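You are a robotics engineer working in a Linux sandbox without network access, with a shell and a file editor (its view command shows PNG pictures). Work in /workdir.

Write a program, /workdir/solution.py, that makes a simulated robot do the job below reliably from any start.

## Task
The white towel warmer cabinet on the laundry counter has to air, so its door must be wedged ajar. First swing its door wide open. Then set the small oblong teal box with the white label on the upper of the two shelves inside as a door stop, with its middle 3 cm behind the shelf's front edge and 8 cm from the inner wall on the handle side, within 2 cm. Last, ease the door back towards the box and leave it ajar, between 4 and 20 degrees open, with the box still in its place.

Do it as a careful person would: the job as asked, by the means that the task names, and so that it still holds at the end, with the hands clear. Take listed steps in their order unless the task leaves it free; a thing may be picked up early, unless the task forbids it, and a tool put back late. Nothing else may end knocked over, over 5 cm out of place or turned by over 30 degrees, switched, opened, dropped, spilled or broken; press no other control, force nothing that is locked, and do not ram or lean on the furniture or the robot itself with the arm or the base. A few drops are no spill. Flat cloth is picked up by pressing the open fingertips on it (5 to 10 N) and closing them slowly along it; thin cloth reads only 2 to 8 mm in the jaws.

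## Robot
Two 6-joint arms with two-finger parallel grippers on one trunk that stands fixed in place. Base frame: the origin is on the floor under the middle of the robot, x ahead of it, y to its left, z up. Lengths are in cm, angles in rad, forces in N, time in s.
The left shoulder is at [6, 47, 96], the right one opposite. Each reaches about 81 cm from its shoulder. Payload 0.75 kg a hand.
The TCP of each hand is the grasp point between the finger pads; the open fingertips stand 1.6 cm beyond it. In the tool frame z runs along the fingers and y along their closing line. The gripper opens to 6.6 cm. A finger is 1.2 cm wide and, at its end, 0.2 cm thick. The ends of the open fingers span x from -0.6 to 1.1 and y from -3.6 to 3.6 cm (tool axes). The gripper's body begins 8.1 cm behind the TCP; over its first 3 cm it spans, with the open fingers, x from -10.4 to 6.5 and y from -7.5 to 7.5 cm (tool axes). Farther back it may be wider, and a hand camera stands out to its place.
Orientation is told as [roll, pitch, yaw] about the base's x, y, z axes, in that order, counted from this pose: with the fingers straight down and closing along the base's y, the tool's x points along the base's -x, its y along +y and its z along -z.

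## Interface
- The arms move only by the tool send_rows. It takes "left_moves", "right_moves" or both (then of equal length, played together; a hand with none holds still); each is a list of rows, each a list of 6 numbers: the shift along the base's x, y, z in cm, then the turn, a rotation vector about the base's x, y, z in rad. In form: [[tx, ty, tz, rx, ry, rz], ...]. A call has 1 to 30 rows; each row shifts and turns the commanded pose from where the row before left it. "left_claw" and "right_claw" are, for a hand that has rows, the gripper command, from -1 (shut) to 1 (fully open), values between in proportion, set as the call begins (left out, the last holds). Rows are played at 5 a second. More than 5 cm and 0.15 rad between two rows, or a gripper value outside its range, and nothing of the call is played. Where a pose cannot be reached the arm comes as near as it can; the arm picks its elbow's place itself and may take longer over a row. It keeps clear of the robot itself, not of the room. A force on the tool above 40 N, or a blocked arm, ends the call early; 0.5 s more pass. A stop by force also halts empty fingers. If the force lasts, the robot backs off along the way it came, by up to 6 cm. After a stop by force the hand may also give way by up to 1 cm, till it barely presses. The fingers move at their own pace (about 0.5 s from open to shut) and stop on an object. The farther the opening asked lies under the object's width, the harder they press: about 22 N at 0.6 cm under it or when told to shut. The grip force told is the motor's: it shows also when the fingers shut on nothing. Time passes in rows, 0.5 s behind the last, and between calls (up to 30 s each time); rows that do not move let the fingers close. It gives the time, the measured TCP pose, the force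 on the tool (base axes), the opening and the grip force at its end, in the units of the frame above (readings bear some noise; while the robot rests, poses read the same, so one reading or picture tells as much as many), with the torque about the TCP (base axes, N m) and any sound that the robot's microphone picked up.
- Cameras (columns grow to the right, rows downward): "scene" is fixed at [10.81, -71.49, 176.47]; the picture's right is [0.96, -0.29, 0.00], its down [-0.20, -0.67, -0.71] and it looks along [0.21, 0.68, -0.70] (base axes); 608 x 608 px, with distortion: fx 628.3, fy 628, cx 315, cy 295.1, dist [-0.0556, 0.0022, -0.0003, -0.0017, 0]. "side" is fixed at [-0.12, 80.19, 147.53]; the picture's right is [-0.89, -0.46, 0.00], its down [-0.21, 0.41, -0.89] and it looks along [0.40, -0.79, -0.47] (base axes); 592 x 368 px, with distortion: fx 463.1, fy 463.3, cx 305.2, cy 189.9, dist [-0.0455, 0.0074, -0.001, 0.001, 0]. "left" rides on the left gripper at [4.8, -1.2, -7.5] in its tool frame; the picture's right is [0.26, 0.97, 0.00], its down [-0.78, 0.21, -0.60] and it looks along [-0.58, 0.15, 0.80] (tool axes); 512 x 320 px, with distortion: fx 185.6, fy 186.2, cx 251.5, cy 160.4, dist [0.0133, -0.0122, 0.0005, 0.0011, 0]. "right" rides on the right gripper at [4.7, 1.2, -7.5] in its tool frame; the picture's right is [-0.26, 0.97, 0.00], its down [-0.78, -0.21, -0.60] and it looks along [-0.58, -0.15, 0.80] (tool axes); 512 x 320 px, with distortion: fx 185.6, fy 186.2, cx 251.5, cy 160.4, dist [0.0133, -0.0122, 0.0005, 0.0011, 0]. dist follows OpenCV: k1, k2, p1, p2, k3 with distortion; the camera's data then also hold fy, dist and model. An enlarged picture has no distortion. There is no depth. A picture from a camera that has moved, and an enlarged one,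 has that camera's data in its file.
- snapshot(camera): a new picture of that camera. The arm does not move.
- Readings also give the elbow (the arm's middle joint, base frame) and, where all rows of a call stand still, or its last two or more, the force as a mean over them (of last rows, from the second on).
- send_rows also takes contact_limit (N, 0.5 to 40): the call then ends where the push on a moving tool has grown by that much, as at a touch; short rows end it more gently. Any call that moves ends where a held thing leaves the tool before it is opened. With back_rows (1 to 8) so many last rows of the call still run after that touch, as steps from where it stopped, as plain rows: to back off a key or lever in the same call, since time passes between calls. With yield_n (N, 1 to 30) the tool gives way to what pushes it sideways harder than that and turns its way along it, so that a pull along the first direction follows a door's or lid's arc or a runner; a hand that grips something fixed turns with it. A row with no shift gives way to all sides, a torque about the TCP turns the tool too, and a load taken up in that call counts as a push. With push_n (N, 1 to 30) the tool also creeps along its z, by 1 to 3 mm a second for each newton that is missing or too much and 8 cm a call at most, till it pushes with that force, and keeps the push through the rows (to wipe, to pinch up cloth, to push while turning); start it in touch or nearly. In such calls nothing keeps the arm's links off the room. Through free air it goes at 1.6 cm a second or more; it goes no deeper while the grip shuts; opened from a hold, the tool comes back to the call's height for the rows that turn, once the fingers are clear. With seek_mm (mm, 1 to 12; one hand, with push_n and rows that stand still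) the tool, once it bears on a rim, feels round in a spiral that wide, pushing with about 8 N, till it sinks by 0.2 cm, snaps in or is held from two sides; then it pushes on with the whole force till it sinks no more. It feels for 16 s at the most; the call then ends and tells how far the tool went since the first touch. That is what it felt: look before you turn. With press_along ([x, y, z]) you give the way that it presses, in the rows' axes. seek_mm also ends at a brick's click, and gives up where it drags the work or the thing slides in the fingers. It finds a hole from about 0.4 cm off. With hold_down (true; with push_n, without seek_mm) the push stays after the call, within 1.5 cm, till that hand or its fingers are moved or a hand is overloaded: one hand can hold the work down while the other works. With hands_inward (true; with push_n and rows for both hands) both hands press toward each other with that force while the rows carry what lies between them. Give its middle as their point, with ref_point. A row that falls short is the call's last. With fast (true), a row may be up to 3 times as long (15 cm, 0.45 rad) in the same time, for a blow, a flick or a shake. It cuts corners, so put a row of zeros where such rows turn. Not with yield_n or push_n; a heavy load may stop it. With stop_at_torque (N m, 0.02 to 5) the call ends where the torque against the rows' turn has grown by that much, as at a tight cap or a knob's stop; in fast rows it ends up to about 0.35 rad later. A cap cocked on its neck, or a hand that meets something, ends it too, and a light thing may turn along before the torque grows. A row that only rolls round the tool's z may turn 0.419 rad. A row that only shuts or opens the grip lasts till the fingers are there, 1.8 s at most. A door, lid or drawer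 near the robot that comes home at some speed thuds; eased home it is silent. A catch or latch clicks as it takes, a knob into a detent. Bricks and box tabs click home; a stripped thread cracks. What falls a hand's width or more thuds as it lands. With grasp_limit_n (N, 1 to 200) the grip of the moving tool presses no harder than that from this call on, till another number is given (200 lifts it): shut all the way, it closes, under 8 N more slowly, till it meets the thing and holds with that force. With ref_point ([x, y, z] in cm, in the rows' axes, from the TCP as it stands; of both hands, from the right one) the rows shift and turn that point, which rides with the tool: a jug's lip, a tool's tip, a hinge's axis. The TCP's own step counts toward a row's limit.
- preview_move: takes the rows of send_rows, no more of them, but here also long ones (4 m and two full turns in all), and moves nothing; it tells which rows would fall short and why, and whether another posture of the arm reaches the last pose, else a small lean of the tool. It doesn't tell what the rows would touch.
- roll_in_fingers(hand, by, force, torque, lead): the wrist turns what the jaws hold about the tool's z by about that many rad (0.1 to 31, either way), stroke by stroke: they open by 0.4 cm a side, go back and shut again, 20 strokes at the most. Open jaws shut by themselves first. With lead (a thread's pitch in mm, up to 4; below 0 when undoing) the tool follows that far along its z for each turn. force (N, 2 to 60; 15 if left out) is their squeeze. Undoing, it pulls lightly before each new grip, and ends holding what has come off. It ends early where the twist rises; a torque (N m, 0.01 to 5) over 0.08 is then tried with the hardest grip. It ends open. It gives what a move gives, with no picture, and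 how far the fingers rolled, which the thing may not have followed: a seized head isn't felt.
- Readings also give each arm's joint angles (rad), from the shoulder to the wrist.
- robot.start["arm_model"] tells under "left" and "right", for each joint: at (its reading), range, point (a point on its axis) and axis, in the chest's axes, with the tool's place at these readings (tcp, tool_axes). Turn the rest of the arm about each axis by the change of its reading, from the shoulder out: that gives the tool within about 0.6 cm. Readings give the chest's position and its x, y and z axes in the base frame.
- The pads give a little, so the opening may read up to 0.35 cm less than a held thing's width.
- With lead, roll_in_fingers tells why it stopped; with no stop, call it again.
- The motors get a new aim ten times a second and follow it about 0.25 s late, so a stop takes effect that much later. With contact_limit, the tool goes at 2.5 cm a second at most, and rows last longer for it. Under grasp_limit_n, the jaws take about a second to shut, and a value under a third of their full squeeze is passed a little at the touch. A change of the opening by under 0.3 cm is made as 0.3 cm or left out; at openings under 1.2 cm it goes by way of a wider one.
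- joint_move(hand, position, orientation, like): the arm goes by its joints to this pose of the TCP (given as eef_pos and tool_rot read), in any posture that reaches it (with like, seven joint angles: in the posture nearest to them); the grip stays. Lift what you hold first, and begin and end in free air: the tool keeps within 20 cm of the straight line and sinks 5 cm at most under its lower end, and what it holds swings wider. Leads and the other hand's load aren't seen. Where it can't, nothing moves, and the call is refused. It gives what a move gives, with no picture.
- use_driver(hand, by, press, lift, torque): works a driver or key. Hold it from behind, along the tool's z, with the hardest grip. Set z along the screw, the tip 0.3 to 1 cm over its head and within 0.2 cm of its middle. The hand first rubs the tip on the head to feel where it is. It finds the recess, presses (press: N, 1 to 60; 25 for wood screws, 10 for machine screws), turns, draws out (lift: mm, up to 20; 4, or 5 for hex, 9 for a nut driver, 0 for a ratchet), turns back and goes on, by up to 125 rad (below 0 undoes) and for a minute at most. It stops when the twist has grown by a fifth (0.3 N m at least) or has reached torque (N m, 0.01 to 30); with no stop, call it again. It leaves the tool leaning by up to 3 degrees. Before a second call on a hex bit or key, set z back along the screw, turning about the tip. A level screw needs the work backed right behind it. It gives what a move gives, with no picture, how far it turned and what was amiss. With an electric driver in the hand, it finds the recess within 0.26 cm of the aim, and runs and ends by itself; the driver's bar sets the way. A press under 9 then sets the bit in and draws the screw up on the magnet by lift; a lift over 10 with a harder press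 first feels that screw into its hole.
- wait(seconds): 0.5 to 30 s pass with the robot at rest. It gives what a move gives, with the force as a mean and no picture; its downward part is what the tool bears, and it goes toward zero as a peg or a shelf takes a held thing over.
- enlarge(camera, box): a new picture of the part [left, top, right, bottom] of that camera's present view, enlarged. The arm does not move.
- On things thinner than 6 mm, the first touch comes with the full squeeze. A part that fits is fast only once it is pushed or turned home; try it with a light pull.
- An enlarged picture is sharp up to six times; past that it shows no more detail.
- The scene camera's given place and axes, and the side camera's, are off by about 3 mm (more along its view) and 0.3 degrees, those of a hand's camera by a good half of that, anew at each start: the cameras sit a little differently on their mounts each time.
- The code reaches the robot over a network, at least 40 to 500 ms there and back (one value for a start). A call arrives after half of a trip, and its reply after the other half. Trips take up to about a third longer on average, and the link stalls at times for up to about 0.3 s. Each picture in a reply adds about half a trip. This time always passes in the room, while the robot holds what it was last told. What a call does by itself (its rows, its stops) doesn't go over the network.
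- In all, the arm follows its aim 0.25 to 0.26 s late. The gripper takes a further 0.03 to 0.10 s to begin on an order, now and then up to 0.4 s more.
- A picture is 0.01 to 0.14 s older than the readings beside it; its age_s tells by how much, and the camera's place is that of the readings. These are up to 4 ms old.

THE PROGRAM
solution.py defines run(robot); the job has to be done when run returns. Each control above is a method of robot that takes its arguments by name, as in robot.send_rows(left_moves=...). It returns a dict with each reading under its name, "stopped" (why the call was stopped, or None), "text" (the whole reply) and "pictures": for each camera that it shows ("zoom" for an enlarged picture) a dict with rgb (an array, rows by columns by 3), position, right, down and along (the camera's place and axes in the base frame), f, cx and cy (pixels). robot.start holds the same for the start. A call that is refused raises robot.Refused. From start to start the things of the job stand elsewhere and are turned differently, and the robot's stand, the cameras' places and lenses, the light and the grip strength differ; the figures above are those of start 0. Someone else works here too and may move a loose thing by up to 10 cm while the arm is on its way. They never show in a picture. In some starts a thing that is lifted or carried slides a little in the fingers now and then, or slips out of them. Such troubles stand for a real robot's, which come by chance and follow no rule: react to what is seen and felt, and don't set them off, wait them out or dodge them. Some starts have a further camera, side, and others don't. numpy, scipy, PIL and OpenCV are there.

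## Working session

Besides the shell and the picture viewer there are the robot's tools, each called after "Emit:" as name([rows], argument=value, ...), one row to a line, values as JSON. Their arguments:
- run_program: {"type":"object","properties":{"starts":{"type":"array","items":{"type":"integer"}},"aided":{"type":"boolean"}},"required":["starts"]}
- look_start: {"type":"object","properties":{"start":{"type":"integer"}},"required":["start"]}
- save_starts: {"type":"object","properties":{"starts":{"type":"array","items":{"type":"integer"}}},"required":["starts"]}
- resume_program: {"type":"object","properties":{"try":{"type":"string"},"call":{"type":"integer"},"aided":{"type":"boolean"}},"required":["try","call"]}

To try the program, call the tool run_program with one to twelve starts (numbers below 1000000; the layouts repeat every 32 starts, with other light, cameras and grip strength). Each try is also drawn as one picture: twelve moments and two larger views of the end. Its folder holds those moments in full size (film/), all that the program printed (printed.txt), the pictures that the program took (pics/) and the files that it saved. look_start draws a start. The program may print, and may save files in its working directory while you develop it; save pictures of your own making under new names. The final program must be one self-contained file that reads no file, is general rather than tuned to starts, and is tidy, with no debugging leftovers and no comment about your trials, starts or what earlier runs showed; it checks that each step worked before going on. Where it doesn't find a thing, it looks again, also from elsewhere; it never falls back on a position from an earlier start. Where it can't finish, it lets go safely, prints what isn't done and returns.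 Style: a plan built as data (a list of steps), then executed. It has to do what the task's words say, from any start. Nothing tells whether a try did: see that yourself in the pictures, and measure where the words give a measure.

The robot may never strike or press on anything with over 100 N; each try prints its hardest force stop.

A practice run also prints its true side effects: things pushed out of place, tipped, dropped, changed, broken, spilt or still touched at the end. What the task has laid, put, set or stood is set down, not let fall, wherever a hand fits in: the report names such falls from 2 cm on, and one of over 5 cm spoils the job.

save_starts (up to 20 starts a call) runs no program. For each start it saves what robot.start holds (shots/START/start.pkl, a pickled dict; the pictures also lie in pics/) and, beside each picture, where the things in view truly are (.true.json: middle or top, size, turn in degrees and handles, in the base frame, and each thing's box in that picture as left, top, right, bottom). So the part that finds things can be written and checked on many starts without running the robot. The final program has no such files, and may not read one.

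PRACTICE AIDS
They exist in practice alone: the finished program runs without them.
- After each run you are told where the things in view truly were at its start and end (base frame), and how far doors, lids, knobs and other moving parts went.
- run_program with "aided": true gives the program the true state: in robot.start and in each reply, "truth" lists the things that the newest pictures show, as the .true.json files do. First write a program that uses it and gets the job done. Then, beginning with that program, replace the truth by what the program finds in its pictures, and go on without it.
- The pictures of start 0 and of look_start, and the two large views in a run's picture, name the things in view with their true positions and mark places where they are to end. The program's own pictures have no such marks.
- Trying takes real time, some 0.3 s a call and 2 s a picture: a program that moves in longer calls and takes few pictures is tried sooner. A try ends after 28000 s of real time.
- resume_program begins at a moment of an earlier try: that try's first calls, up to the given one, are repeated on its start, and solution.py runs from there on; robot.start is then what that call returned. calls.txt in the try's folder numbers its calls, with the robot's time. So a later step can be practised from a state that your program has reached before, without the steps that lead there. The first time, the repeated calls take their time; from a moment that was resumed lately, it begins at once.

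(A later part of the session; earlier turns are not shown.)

View /workdir/v/a.png

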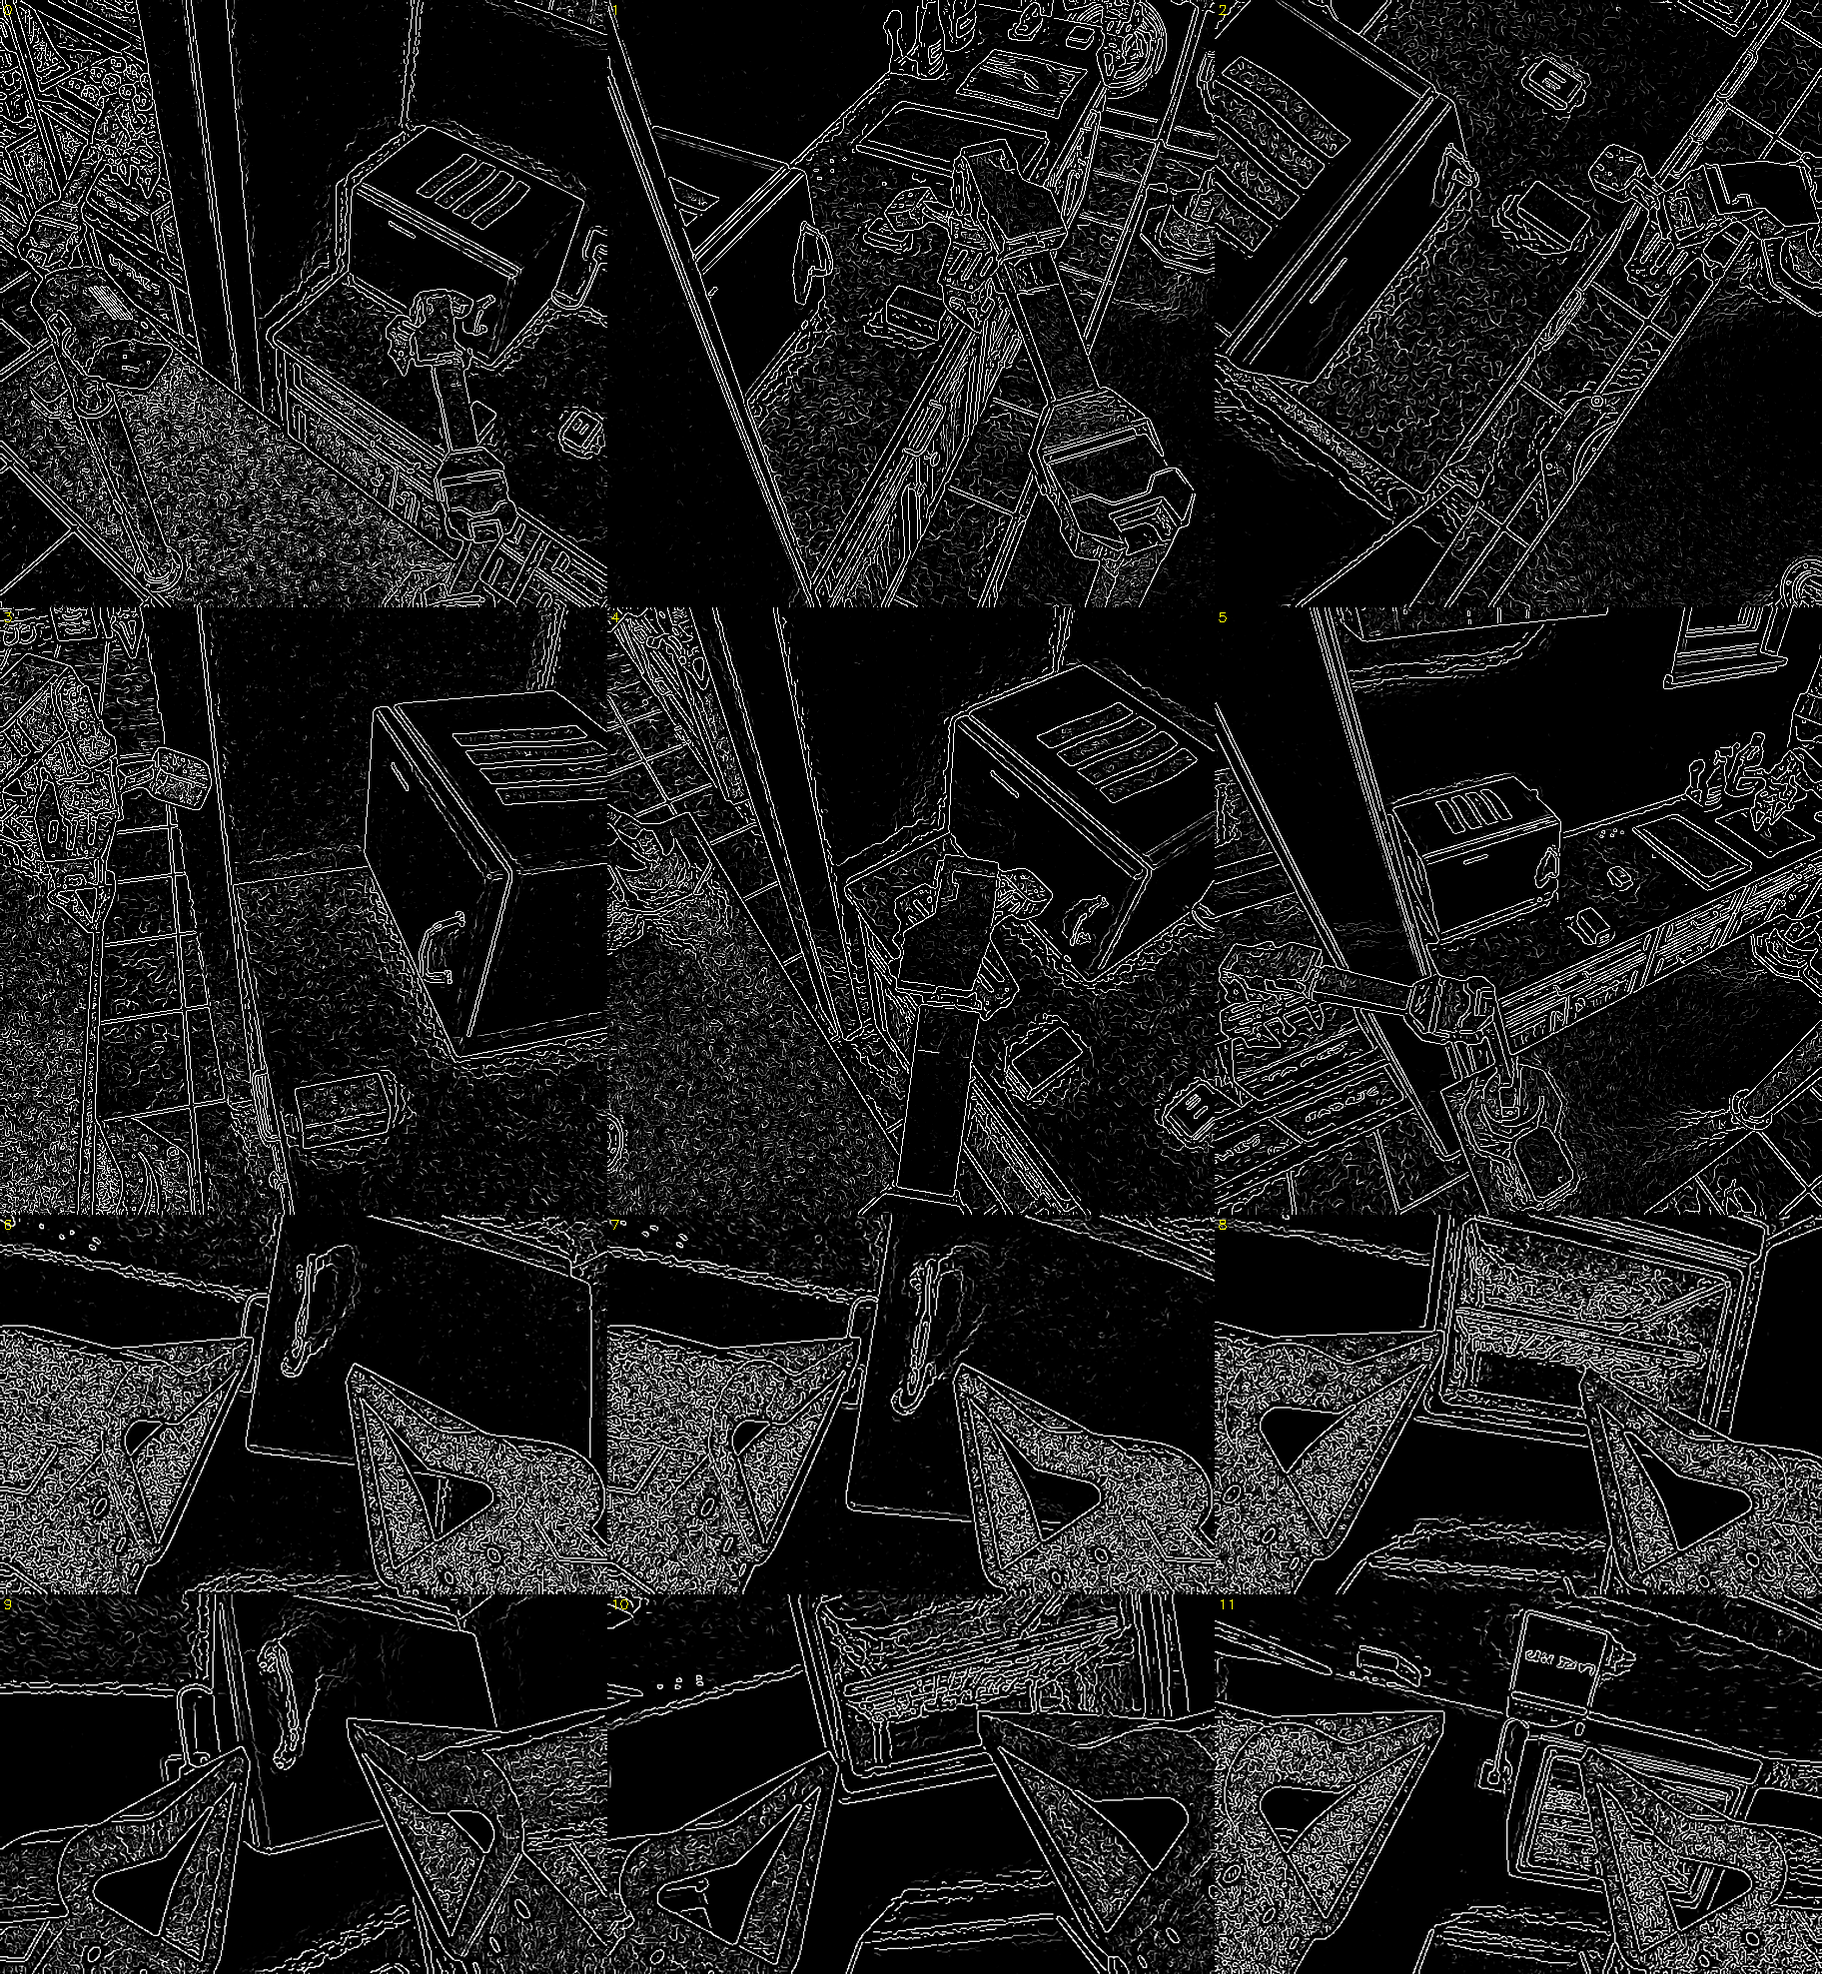

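```bash
cd /workdir && ls -la . src && cat src/a_head.py src/b_geom.py
```

```text
.:
total 164
drwxr-xr-x  8 agent agent  4096 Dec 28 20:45 .
drwxr-xr-x 22 root  root   4096 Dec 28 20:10 ..
-rw-r--r--  1 agent agent    36 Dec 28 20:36 build.sh
-rw-r--r--  1 agent agent  2015 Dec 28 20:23 dev.py
-rw-r--r--  1 agent agent 34474 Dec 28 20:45 lib.py
-rw-r--r--  1 agent agent   107 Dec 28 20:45 mklib.sh
-rw-r--r--  1 agent agent   831 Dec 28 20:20 mont.py
-rw-r--r--  1 agent agent  1046 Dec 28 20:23 o1.py
-rw-r--r--  1 agent agent   268 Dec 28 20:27 o2.py
-rw-r--r--  1 agent agent  1263 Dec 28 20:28 o3.py
-rw-r--r--  1 agent agent  1178 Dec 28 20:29 o4.py
-rw-r--r--  1 agent agent  1958 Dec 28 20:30 o5.py
-rw-r--r--  1 agent agent   599 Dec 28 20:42 o6.py
-rw-r--r--  1 agent agent  1041 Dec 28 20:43 o7.py
drwxr-xr-x  2 agent agent  4096 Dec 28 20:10 pics
-rw-r--r--  1 agent agent   104 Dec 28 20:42 pr.sh
drwxr-xr-x  6 agent agent  4096 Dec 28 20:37 runs
drwxr-xr-x 34 agent agent  4096 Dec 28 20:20 shots
-rw-r--r--  1 agent agent   485 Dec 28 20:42 showlog.py
-rw-r--r--  1 agent agent 25578 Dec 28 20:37 solution.py
drwxr-xr-x  2 agent agent  4096 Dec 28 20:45 src
drwxr-xr-x  3 agent agent  4096 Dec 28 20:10 start0
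-rw-r--r--  1 agent agent   870 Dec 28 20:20 summ.py
-rw-r--r--  1 agent agent   780 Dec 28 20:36 t1.py
-rw-r--r--  1 agent agent   669 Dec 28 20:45 t2.py
drwxr-xr-x  2 agent agent  4096 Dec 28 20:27 v
-rw-r--r--  1 agent agent  1176 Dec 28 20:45 vis.py

src:
total 64
drwxr-xr-x 2 agent agent  4096 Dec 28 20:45 .
drwxr-xr-x 8 agent agent  4096 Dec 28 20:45 ..
-rw-r--r-- 1 agent agent  1270 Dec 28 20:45 a_head.py
-rw-r--r-- 1 agent agent  2324 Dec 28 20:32 b_geom.py
-rw-r--r-- 1 agent agent  7049 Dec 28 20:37 c_arm.py
-rw-r--r-- 1 agent agent  5845 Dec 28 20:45 d_plan.py
-rw-r--r-- 1 agent agent 13136 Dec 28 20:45 e_see.py
-rw-r--r-- 1 agent agent  4850 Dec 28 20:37 f_rig.py
-rw-r--r-- 1 agent agent  4408 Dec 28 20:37 x_exp.py
"""Wedges the towel warmer's door ajar with the teal box.

Lengths are in cm and angles in rad. The cabinet's frame has its origin on the floor under
the door's hinge, x into the cabinet, y towards the hinge side and z up.
"""
import itertools
from dataclasses import dataclass

import cv2
import numpy as np
from scipy.optimize import least_squares
from scipy.spatial.transform import Rotation

DEG = np.pi / 180
HANDS = ("left", "right")

# The cabinet's shape and what stands round it, as (low corner, high corner) in its frame.
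DOOR = ((0.0, -41.8, 86.9), (2.8, 0.0, 114.9))
BODY = ((3.0, -41.8, 86.9), (30.0, 0.2, 114.9))
PLINTH = ((1.5, -41.3, 82.2), (29.5, -0.3, 86.9))
MOUTH = ((-38.8, 89.7), (-2.8, 112.1))
RIM = ((-40.4, 87.9), (-1.2, 113.9))
SHELF_FRONT, SHELF_Z = 3.9, 100.8
HANDLE = np.array([-4.0, -38.3, 101.0])
COUNTER_Z = 81.0
COUNTER = ((-23.5, -200.0, 0.0), (35.0, 4.3, COUNTER_Z))
WALLS = (((-31.5, 7.7, 0.0), (200.0, 25.0, 250.0)),
         ((34.5, -200.0, 0.0), (200.0, 25.0, 250.0)),
         ((-200.0, 7.7, 0.0), (-105.0, 25.0, 250.0)),
         ((-5.0, 25.0, 0.0), (200.0, 150.0, 250.0)),
         ((0.0, -200.0, 150.0), (35.0, 7.7, 250.0)))
BOX_SIZE = np.array([11.0, 5.6, 5.5])


class Failed(Exception):
    """A step could not be done."""


# ---------------------------------------------------------------- geometry

def rot(axis, angle):
    """Rotation matrices about the axis 0, 1 or 2, for one angle or an array of them."""
    angle = np.asarray(angle, float)
    i, j = (axis + 1) % 3, (axis + 2) % 3
    m = np.zeros(angle.shape + (3, 3))
    m[..., axis, axis] = 1
    m[..., i, i] = m[..., j, j] = np.cos(angle)
    m[..., j, i] = np.sin(angle)
    m[..., i, j] = -np.sin(angle)
    return m


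def pose(place=(0, 0, 0), turn=np.eye(3)):
    """4 x 4 poses from places and rotation matrices."""
    place, turn = np.asarray(place, float), np.asarray(turn, float)
    m = np.zeros(np.broadcast_shapes(place.shape[:-1], turn.shape[:-2]) + (4, 4))
    m[..., :3, :3], m[..., :3, 3], m[..., 3, 3] = turn, place, 1
    return m


def apply(frame, points):
    return np.asarray(points, float) @ np.swapaxes(frame[..., :3, :3], -1, -2) + (
        frame[..., None, :3, 3] if frame.ndim > 2 else frame[:3, 3])


def inv(frame):
    return np.linalg.inv(frame)


def shifted(frame, shift):
    """The pose moved along the base's axes."""
    return pose(shift) @ frame


def rotvec(turn):
    return Rotation.from_matrix(turn).as_rotvec()


def turn_by(vector):
    return Rotation.from_rotvec(vector).as_matrix()


def yaw_of(frame):
    return np.arctan2(frame[..., 1, 0], frame[..., 0, 0])


def wrap(angle):
    return (angle + np.pi) % (2 * np.pi) - np.pi


def aim(heading, dip, roll=0.0):
    """Tool axes with the fingers pointing along a heading and dipping below the level."""
    return rot(2, heading) @ rot(1, np.pi / 2 + np.asarray(dip)) @ rot(2, roll)


def between(a, b, share):
    turn = turn_by(share * rotvec(b[:3, :3] @ a[:3, :3].T)) @ a[:3, :3]
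    return pose(a[:3, 3] + share * (b[:3, 3] - a[:3, 3]), turn)


def line(a, b, count=8):
    return np.array([between(a, b, s) for s in np.linspace(0, 1, count)])


def door_frame(cabinet, angle):
    return cabinet @ pose(turn=rot(2, -np.asarray(angle)))


def box_distance(points, frame, corners):
    """Signed distance of points from a block that is given by two corners in a frame."""
    low, high = np.asarray(corners, float)
    d = np.abs(apply(inv(frame), points) - (low + high) / 2) - (high - low) / 2
    return np.linalg.norm(np.maximum(d, 0), axis=-1) + np.minimum(d.max(-1), 0)
```

```bash
cd /workdir && cat src/c_arm.py src/d_plan.py
```

```text
# ---------------------------------------------------------------- the arms' model

UPPER_ARM = np.array([6.0, 0.0, 30.0])
FOREARM, HAND_LENGTH, JAW_OPEN = 30.0, 20.0, 6.6
JOINT_LOW = np.array([-2.9, -1.65, 0.42, -2.85, 0.2, -2.85])
JOINT_HIGH = np.array([2.9, 1.15, 2.95, 2.85, 2.1, 2.85])
ROBOT_BLOCKS = (((-25.0, -66.0, 0.0), (22.0, 66.0, 84.0)), ((-24.0, -9.0, 0.0), (0.0, 9.0, 200.0)))

# Balls (x, y, z, radius) that cover the upper arm, the forearm and the hand.
UPPER_BALLS = [(0, y, 3, 3.2) for y in (-2.7, 2.7)] + [(0, 0, z, 3) for z in range(8, 27, 3)] + [
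    (x, y, 30, 3) for x in (0.5, 6) for y in (-3, 3)]
FORE_BALLS = [(0, y, 3, 3) for y in (-2.5, 2.5)] + [(0, 0, z, 3) for z in (8, 11, 14, 18)] + [
    (0, y, z, 3) for z in (22, 26, 30) for y in (-2, 2)]
PALM_BALLS = [(-1, 0, -16, 4), (-1, 0, -12, 4), (-6, 0, -12, 2.2), (-8.6, -1, -11.3, 2.5),
              (-8.6, 1, -11.3, 2.5), (4.8, -1, -8, 1.9), (4.8, 1, -8, 1.9)] + [
    (-0.3, y, -9.5, 2.6) for y in (-5.6, -2.8, 0, 2.8, 5.6)]
FINGER_BALLS = [(-0.9, 1.9, -5.8, 1.9), (0.9, 1.9, -5.8, 1.9), (0, 1.4, -3.3, 1.5),
                (0.1, 1.0, -1.6, 1.1), (0.2, 0.6, -0.2, 0.8), (0.25, 0.15, 1.15, 0.5)]
FINGERS = slice(-2 * len(FINGER_BALLS), None)


class Arm:
    """Kinematics of one arm. Both arms' joints count in the right arm's senses."""

    def __init__(self, hand, start):
        model = start["arm_model"][hand]
        self.hand = hand
        self.shoulder = np.add(model["point"][1], start["chest position"])
        sense = np.sign(model["axis"][0][2])
        self.senses = np.array([sense, 1, 1, sense, 1, sense])
        self.load = []

    def joints(self, reading):
        return np.delete(reading[self.hand + "_joint angles"], 2) * self.senses

    def links(self, q):
        """Poses of the upper arm, the forearm and the tool."""
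        q = np.moveaxis(np.asarray(q), -1, 0)
        upper = pose(self.shoulder, rot(2, q[0]) @ rot(1, q[1]))
        fore = upper @ pose(UPPER_ARM, rot(1, q[2]))
        wrist = fore @ pose((0, 0, FOREARM), rot(2, q[3]) @ rot(1, q[4]) @ rot(2, q[5]))
        return upper, fore, wrist @ pose((0, 0, HAND_LENGTH))

    def solve(self, tool):
        """Joint angles for tool poses, and their room to the limits (below 0: out of reach)."""
        w = tool[..., :3, 3] - HAND_LENGTH * tool[..., :3, 2] - self.shoulder
        out, span = np.hypot(w[..., 0], w[..., 1]), np.linalg.norm(w, axis=-1)
        length, lean = np.linalg.norm(UPPER_ARM), np.arctan2(UPPER_ARM[0], UPPER_ARM[2])
        bend = np.arccos(np.clip((span ** 2 - length ** 2 - FOREARM ** 2) / (2 * length * FOREARM), -1, 1))
        waist = np.arctan2(w[..., 1], w[..., 0])
        lift = np.arctan2(out, w[..., 2]) - lean - np.arctan2(
            FOREARM * np.sin(bend), length + FOREARM * np.cos(bend))
        m = np.swapaxes(rot(2, waist) @ rot(1, lift + bend + lean), -1, -2) @ tool[..., :3, :3]
        q = np.stack([waist, lift, bend + lean, np.arctan2(m[..., 1, 2], m[..., 0, 2]),
                      np.arccos(np.clip(m[..., 2, 2], -1, 1)), np.arctan2(m[..., 2, 1], -m[..., 2, 0])], -1)
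        return q, self.room(q)

    def room(self, q):
        wrist = apply(self.links(q)[1], [(0, 0, FOREARM)]).reshape(np.shape(q)[:-1] + (3,)) - self.shoulder
        out = wrist[..., 0] * np.cos(q[..., 0]) + wrist[..., 1] * np.sin(q[..., 0])
        return np.minimum(np.minimum(q - JOINT_LOW, JOINT_HIGH - q).min(-1), (out - 4) / 20)

    def balls(self, q, opening):
        """Middles and radii of the balls that cover the arm, for an array of postures."""
        fingers = [(x, s * (y + opening / 2), z, r) for s in (-1, 1) for x, y, z, r in FINGER_BALLS]
        parts = [np.array(p, float) for p in (UPPER_BALLS, FORE_BALLS, PALM_BALLS + self.load + fingers)]
        middles = [apply(f, p[:, :3]) for f, p in zip(self.links(np.atleast_2d(q)), parts)]
        return np.concatenate(middles, 1), np.concatenate([p[:, 3] for p in parts])

    def blocks(self, q):
        """The arm as an obstacle to the other one."""
        return list(zip(self.links(q), (((-3, -6, 0), (9, 6, 33)), ((-3, -5, 0), (3, 5, 33)),
                                        ((-11, -8, -20), (6.5, 8, 1.6)))))

    def gaps(self, q, opening, blocks):
        """Each ball's distance from the blocks and from the robot itself."""
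        middles, radii = self.balls(q, opening)
        gap = np.min([box_distance(middles, *block) for block in blocks], 0) - radii
        hand = slice(len(UPPER_BALLS) + len(FORE_BALLS), None)
        upper = self.links(np.atleast_2d(q))[0]
        own = np.minimum(box_distance(middles[:, hand], upper, ((-2, -3, 0), (2, 3, 30))),
                         box_distance(middles[:, hand], pose(self.shoulder), ((-7, -7, -15), (7, 7, 4))))
        gap[:, hand] = np.minimum(gap[:, hand], own - radii[hand])
        return gap


def find_route(start, goal, slack, rng):
    """Joint postures from start to goal along which slack(postures) stays at 0 or more."""
    weight = np.array([1.0, 1.0, 0.8, 0.35, 0.45, 0.25])

    def span(a, b):
        return np.linalg.norm((b - a) * weight, axis=-1)

    def walk(a, b):
        return np.linspace(a, b, int(span(a, b) / 0.025) + 2)

    def free(a, b):
        return slack(walk(a, b)).min() >= 0

    def grow(tree, target, reach):
        nodes, parents = tree
        near = int(np.argmin(span(np.array(nodes), target)))
        share = min(1.0, reach / max(span(nodes[near], target), 1e-9))
        steps = walk(nodes[near], nodes[near] + share * (target - nodes[near]))
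        blocked = np.flatnonzero(slack(steps) < 0)
        last = blocked[0] - 1 if len(blocked) else len(steps) - 1
        if last > 0:
            nodes.append(steps[last])
            parents.append(near)
        return last > 0, share == 1.0 and not len(blocked)

    def branch(tree):
        nodes, parents = tree
        index, chain = len(nodes) - 1, []
        while index >= 0:
            chain.append(nodes[index])
            index = parents[index]
        return chain

    if free(start, goal):
        return np.array([start, goal])
    trees = ([start], [-1]), ([goal], [-1])
    for turn in range(4000):
        own, other = trees[turn % 2], trees[1 - turn % 2]
        target = rng.uniform(JOINT_LOW, JOINT_HIGH)
        if turn % 8 < 6:
            centre = start + rng.uniform() * (goal - start)
            target = np.clip(centre + rng.normal(0, 0.6, 6), JOINT_LOW, JOINT_HIGH)
        if grow(own, target, 0.5)[0] and grow(other, own[0][-1], np.inf)[1]:
            break
    else:
        return None
    route = np.array(branch(trees[0])[::-1] + branch(trees[1])[1:])
    for _ in range(150):
        along = np.r_[0, np.cumsum(span(route[:-1], route[1:]))]
        cut = np.sort(rng.uniform(-0.1, 1.1, 2).clip(0, 1)) * along[-1]
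        a, b = np.array([np.interp(cut, along, joint) for joint in route.T]).T
        if ((along > cut[0]) & (along < cut[1])).any() and free(a, b):
            route = np.vstack([route[along < cut[0]], a, b, route[along > cut[1]]])
    return route


# ---------------------------------------------------------------- choosing poses

HANDLE_BLOCK = ((-4.6, -39.0, 95.0), (0.0, -37.6, 107.0))
HANDLE_OPENING = 4.6
LEAD_IN = 7 * DEG
SAFE, GOOD = 1.2, 3.0


def room_blocks(cabinet):
    return [(cabinet, c) for c in (BODY, PLINTH, COUNTER) + WALLS] + [(np.eye(4), c) for c in ROBOT_BLOCKS]


def door_blocks(cabinet, angle):
    return [(door_frame(cabinet, angle), c) for c in (DOOR, HANDLE_BLOCK)]


def rate(arm, tools, opening, blocks, touched=()):
    """Margin of tool poses: the lesser of their clearance and their room in the joints, in cm.

    The fingers may come near the blocks in touched. Also gives the joint angles.
    """
    q, room = arm.solve(tools)
    margin = np.where(room > 0, SAFE + 10 * room, 10 * room)
    reached = room > 0
    if reached.any():
        gap = arm.gaps(q[reached], opening, blocks).min(1)
        middles, radii = arm.balls(q[reached], opening)
        for block in touched:
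            gap = np.minimum(gap, (box_distance(middles, *block) - radii)[:, :FINGERS.start].min(1))
        margin[reached] = np.minimum(margin[reached], gap)
    return margin, q


def rate_stages(arm, stages):
    """Margins [stage, candidate] of moves through stages (tools, opening, blocks, touched)."""
    margins, postures = zip(*(rate(arm, *stage) for stage in stages))
    margins = np.array(margins)
    margins[1:][np.abs(np.diff(postures, axis=0)).max(-1) > 2.0] = -1
    return margins


def options(*values):
    """All combinations of the values, one array for each kind."""
    return np.array(list(itertools.product(*values)), float).T


def handle_grasps():
    """Tool poses on the handle in the door's frame, and a penalty for the slanting ones."""
    heading, dip = options(np.arange(-30, 51, 10) * DEG, np.arange(20, 56, 5) * DEG)
    return pose(HANDLE + (0.2, 0, 0), aim(heading, dip)), np.abs(heading) + np.abs(dip - 30 * DEG)


def plan_pull(arms, cabinet, angles, blocks):
    """For each of the angles the best (margin, hand, grasp) to pull the door there by its handle."""
    grasps, penalty = handle_grasps()
    best = [(-np.inf, None, None)] * len(angles)
    for hand, arm in arms.items():
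        near = grasps @ pose((0, 0, -7))
        stages = [(door_frame(cabinet, a) @ grasps, 1.0, blocks, door_blocks(cabinet, a)) for a in angles]
        held = np.minimum.accumulate(rate_stages(arm, stages))
        away = np.array([rate(arm, door_frame(cabinet, a) @ near, HANDLE_OPENING,
                              blocks + door_blocks(cabinet, a))[0] for a in angles])
        for k, margin in enumerate(np.minimum(held, np.minimum(away, away[0]))):
            n = np.argmax(np.minimum(margin, GOOD) - 0.5 * penalty)
            if margin[n] > best[k][0]:
                best[k] = (margin[n], hand, grasps[n])
    return best


def push_styles():
    """Ways to hold the shut fingers against the door: radius, height, follow, slant, dip, roll."""
    return options((27, 33, 39), (99, 111.5), (0, 0.6), np.arange(-75, 76, 25) * DEG,
                   np.array([15, 35, 55, 75, 90]) * DEG, np.array([-90, 0, 90]) * DEG).T


def push_poses(arm, cabinet, angle, styles, opening_it):
    """Tool poses in which the shut fingers just touch the door's inner or outer face."""
    radius, height, follow, slant, dip, roll = styles.T
    door = door_frame(cabinet, angle)
    side, face = (1, DOOR[1][0]) if opening_it else (-1, DOOR[0][0])
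    place = apply(door, np.stack([np.full_like(radius, face), -radius, height], 1))
    bearing = np.arctan2(*(place - arm.shoulder).T[1::-1])
    halfway = apply(door_frame(cabinet, 55 * DEG), HANDLE) - arm.shoulder
    with_door = np.arctan2(halfway[1], halfway[0]) + 55 * DEG - angle
    turn = aim(bearing + follow * wrap(with_door - bearing) + slant, dip, roll)
    fingers = np.array([(x, s * y, z, r) for s in (-1, 1) for x, y, z, r in FINGER_BALLS])
    tools = pose(place + 6 * side * door[:3, 0], turn)
    for _ in range(4):
        gap = (box_distance(apply(tools, fingers[:, :3]), door, DOOR) - fingers[:, 3]).min(1)
        tools[:, :3, 3] -= side * gap[:, None] * door[:3, 0]
    return tools


def rate_pushes(arm, cabinet, angles, opening_it, blocks):
    """Margins [angle, style] while pushing, and where the hand waits just off the door."""
    styles = push_styles()
    lead = -LEAD_IN if opening_it else LEAD_IN
    stages, off = [], []
    for angle in angles:
        door, handle = door_blocks(cabinet, angle)
        tools = push_poses(arm, cabinet, angle, styles, opening_it)
        stages.append((tools, 0.0, blocks + [handle], [door]))
        tools = push_poses(arm, cabinet, angle + lead, styles, opening_it)
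        off.append(rate(arm, tools, 0.0, blocks + [door, handle])[0])
    return rate_stages(arm, stages), np.array(off)


def plan_push(arms, cabinet, start, goal, blocks):
    """The best (margin, hand, style, angle) for a push from start to goal, or for its first part."""
    angles = np.linspace(start, goal, int(abs(goal - start) / (7 * DEG)) + 2)
    styles = push_styles()
    rated = {hand: rate_pushes(arm, cabinet, angles, goal > start, blocks) for hand, arm in arms.items()}

    def best(first, last):
        found = []
        for hand, (on, off) in rated.items():
            margin = np.minimum(on[first:last + 1].min(0), np.minimum(off[first], off[last]))
            n = np.argmax(np.minimum(margin, GOOD + 1) + 0.2 * on[first:last + 1].mean(0).clip(max=6))
            found.append((margin[n], hand, styles[n], angles[last]))
        return max(found, key=lambda f: f[0])

    last = len(angles) - 1
    whole = best(0, last)
    parts = [(min(best(0, k)[0], best(k, last)[0]), k) for k in range(1, last)]
    if whole[0] >= GOOD - 0.5 or not parts or whole[0] >= max(parts)[0] - 0.5:
        return whole
    return best(0, max(parts)[1])
```

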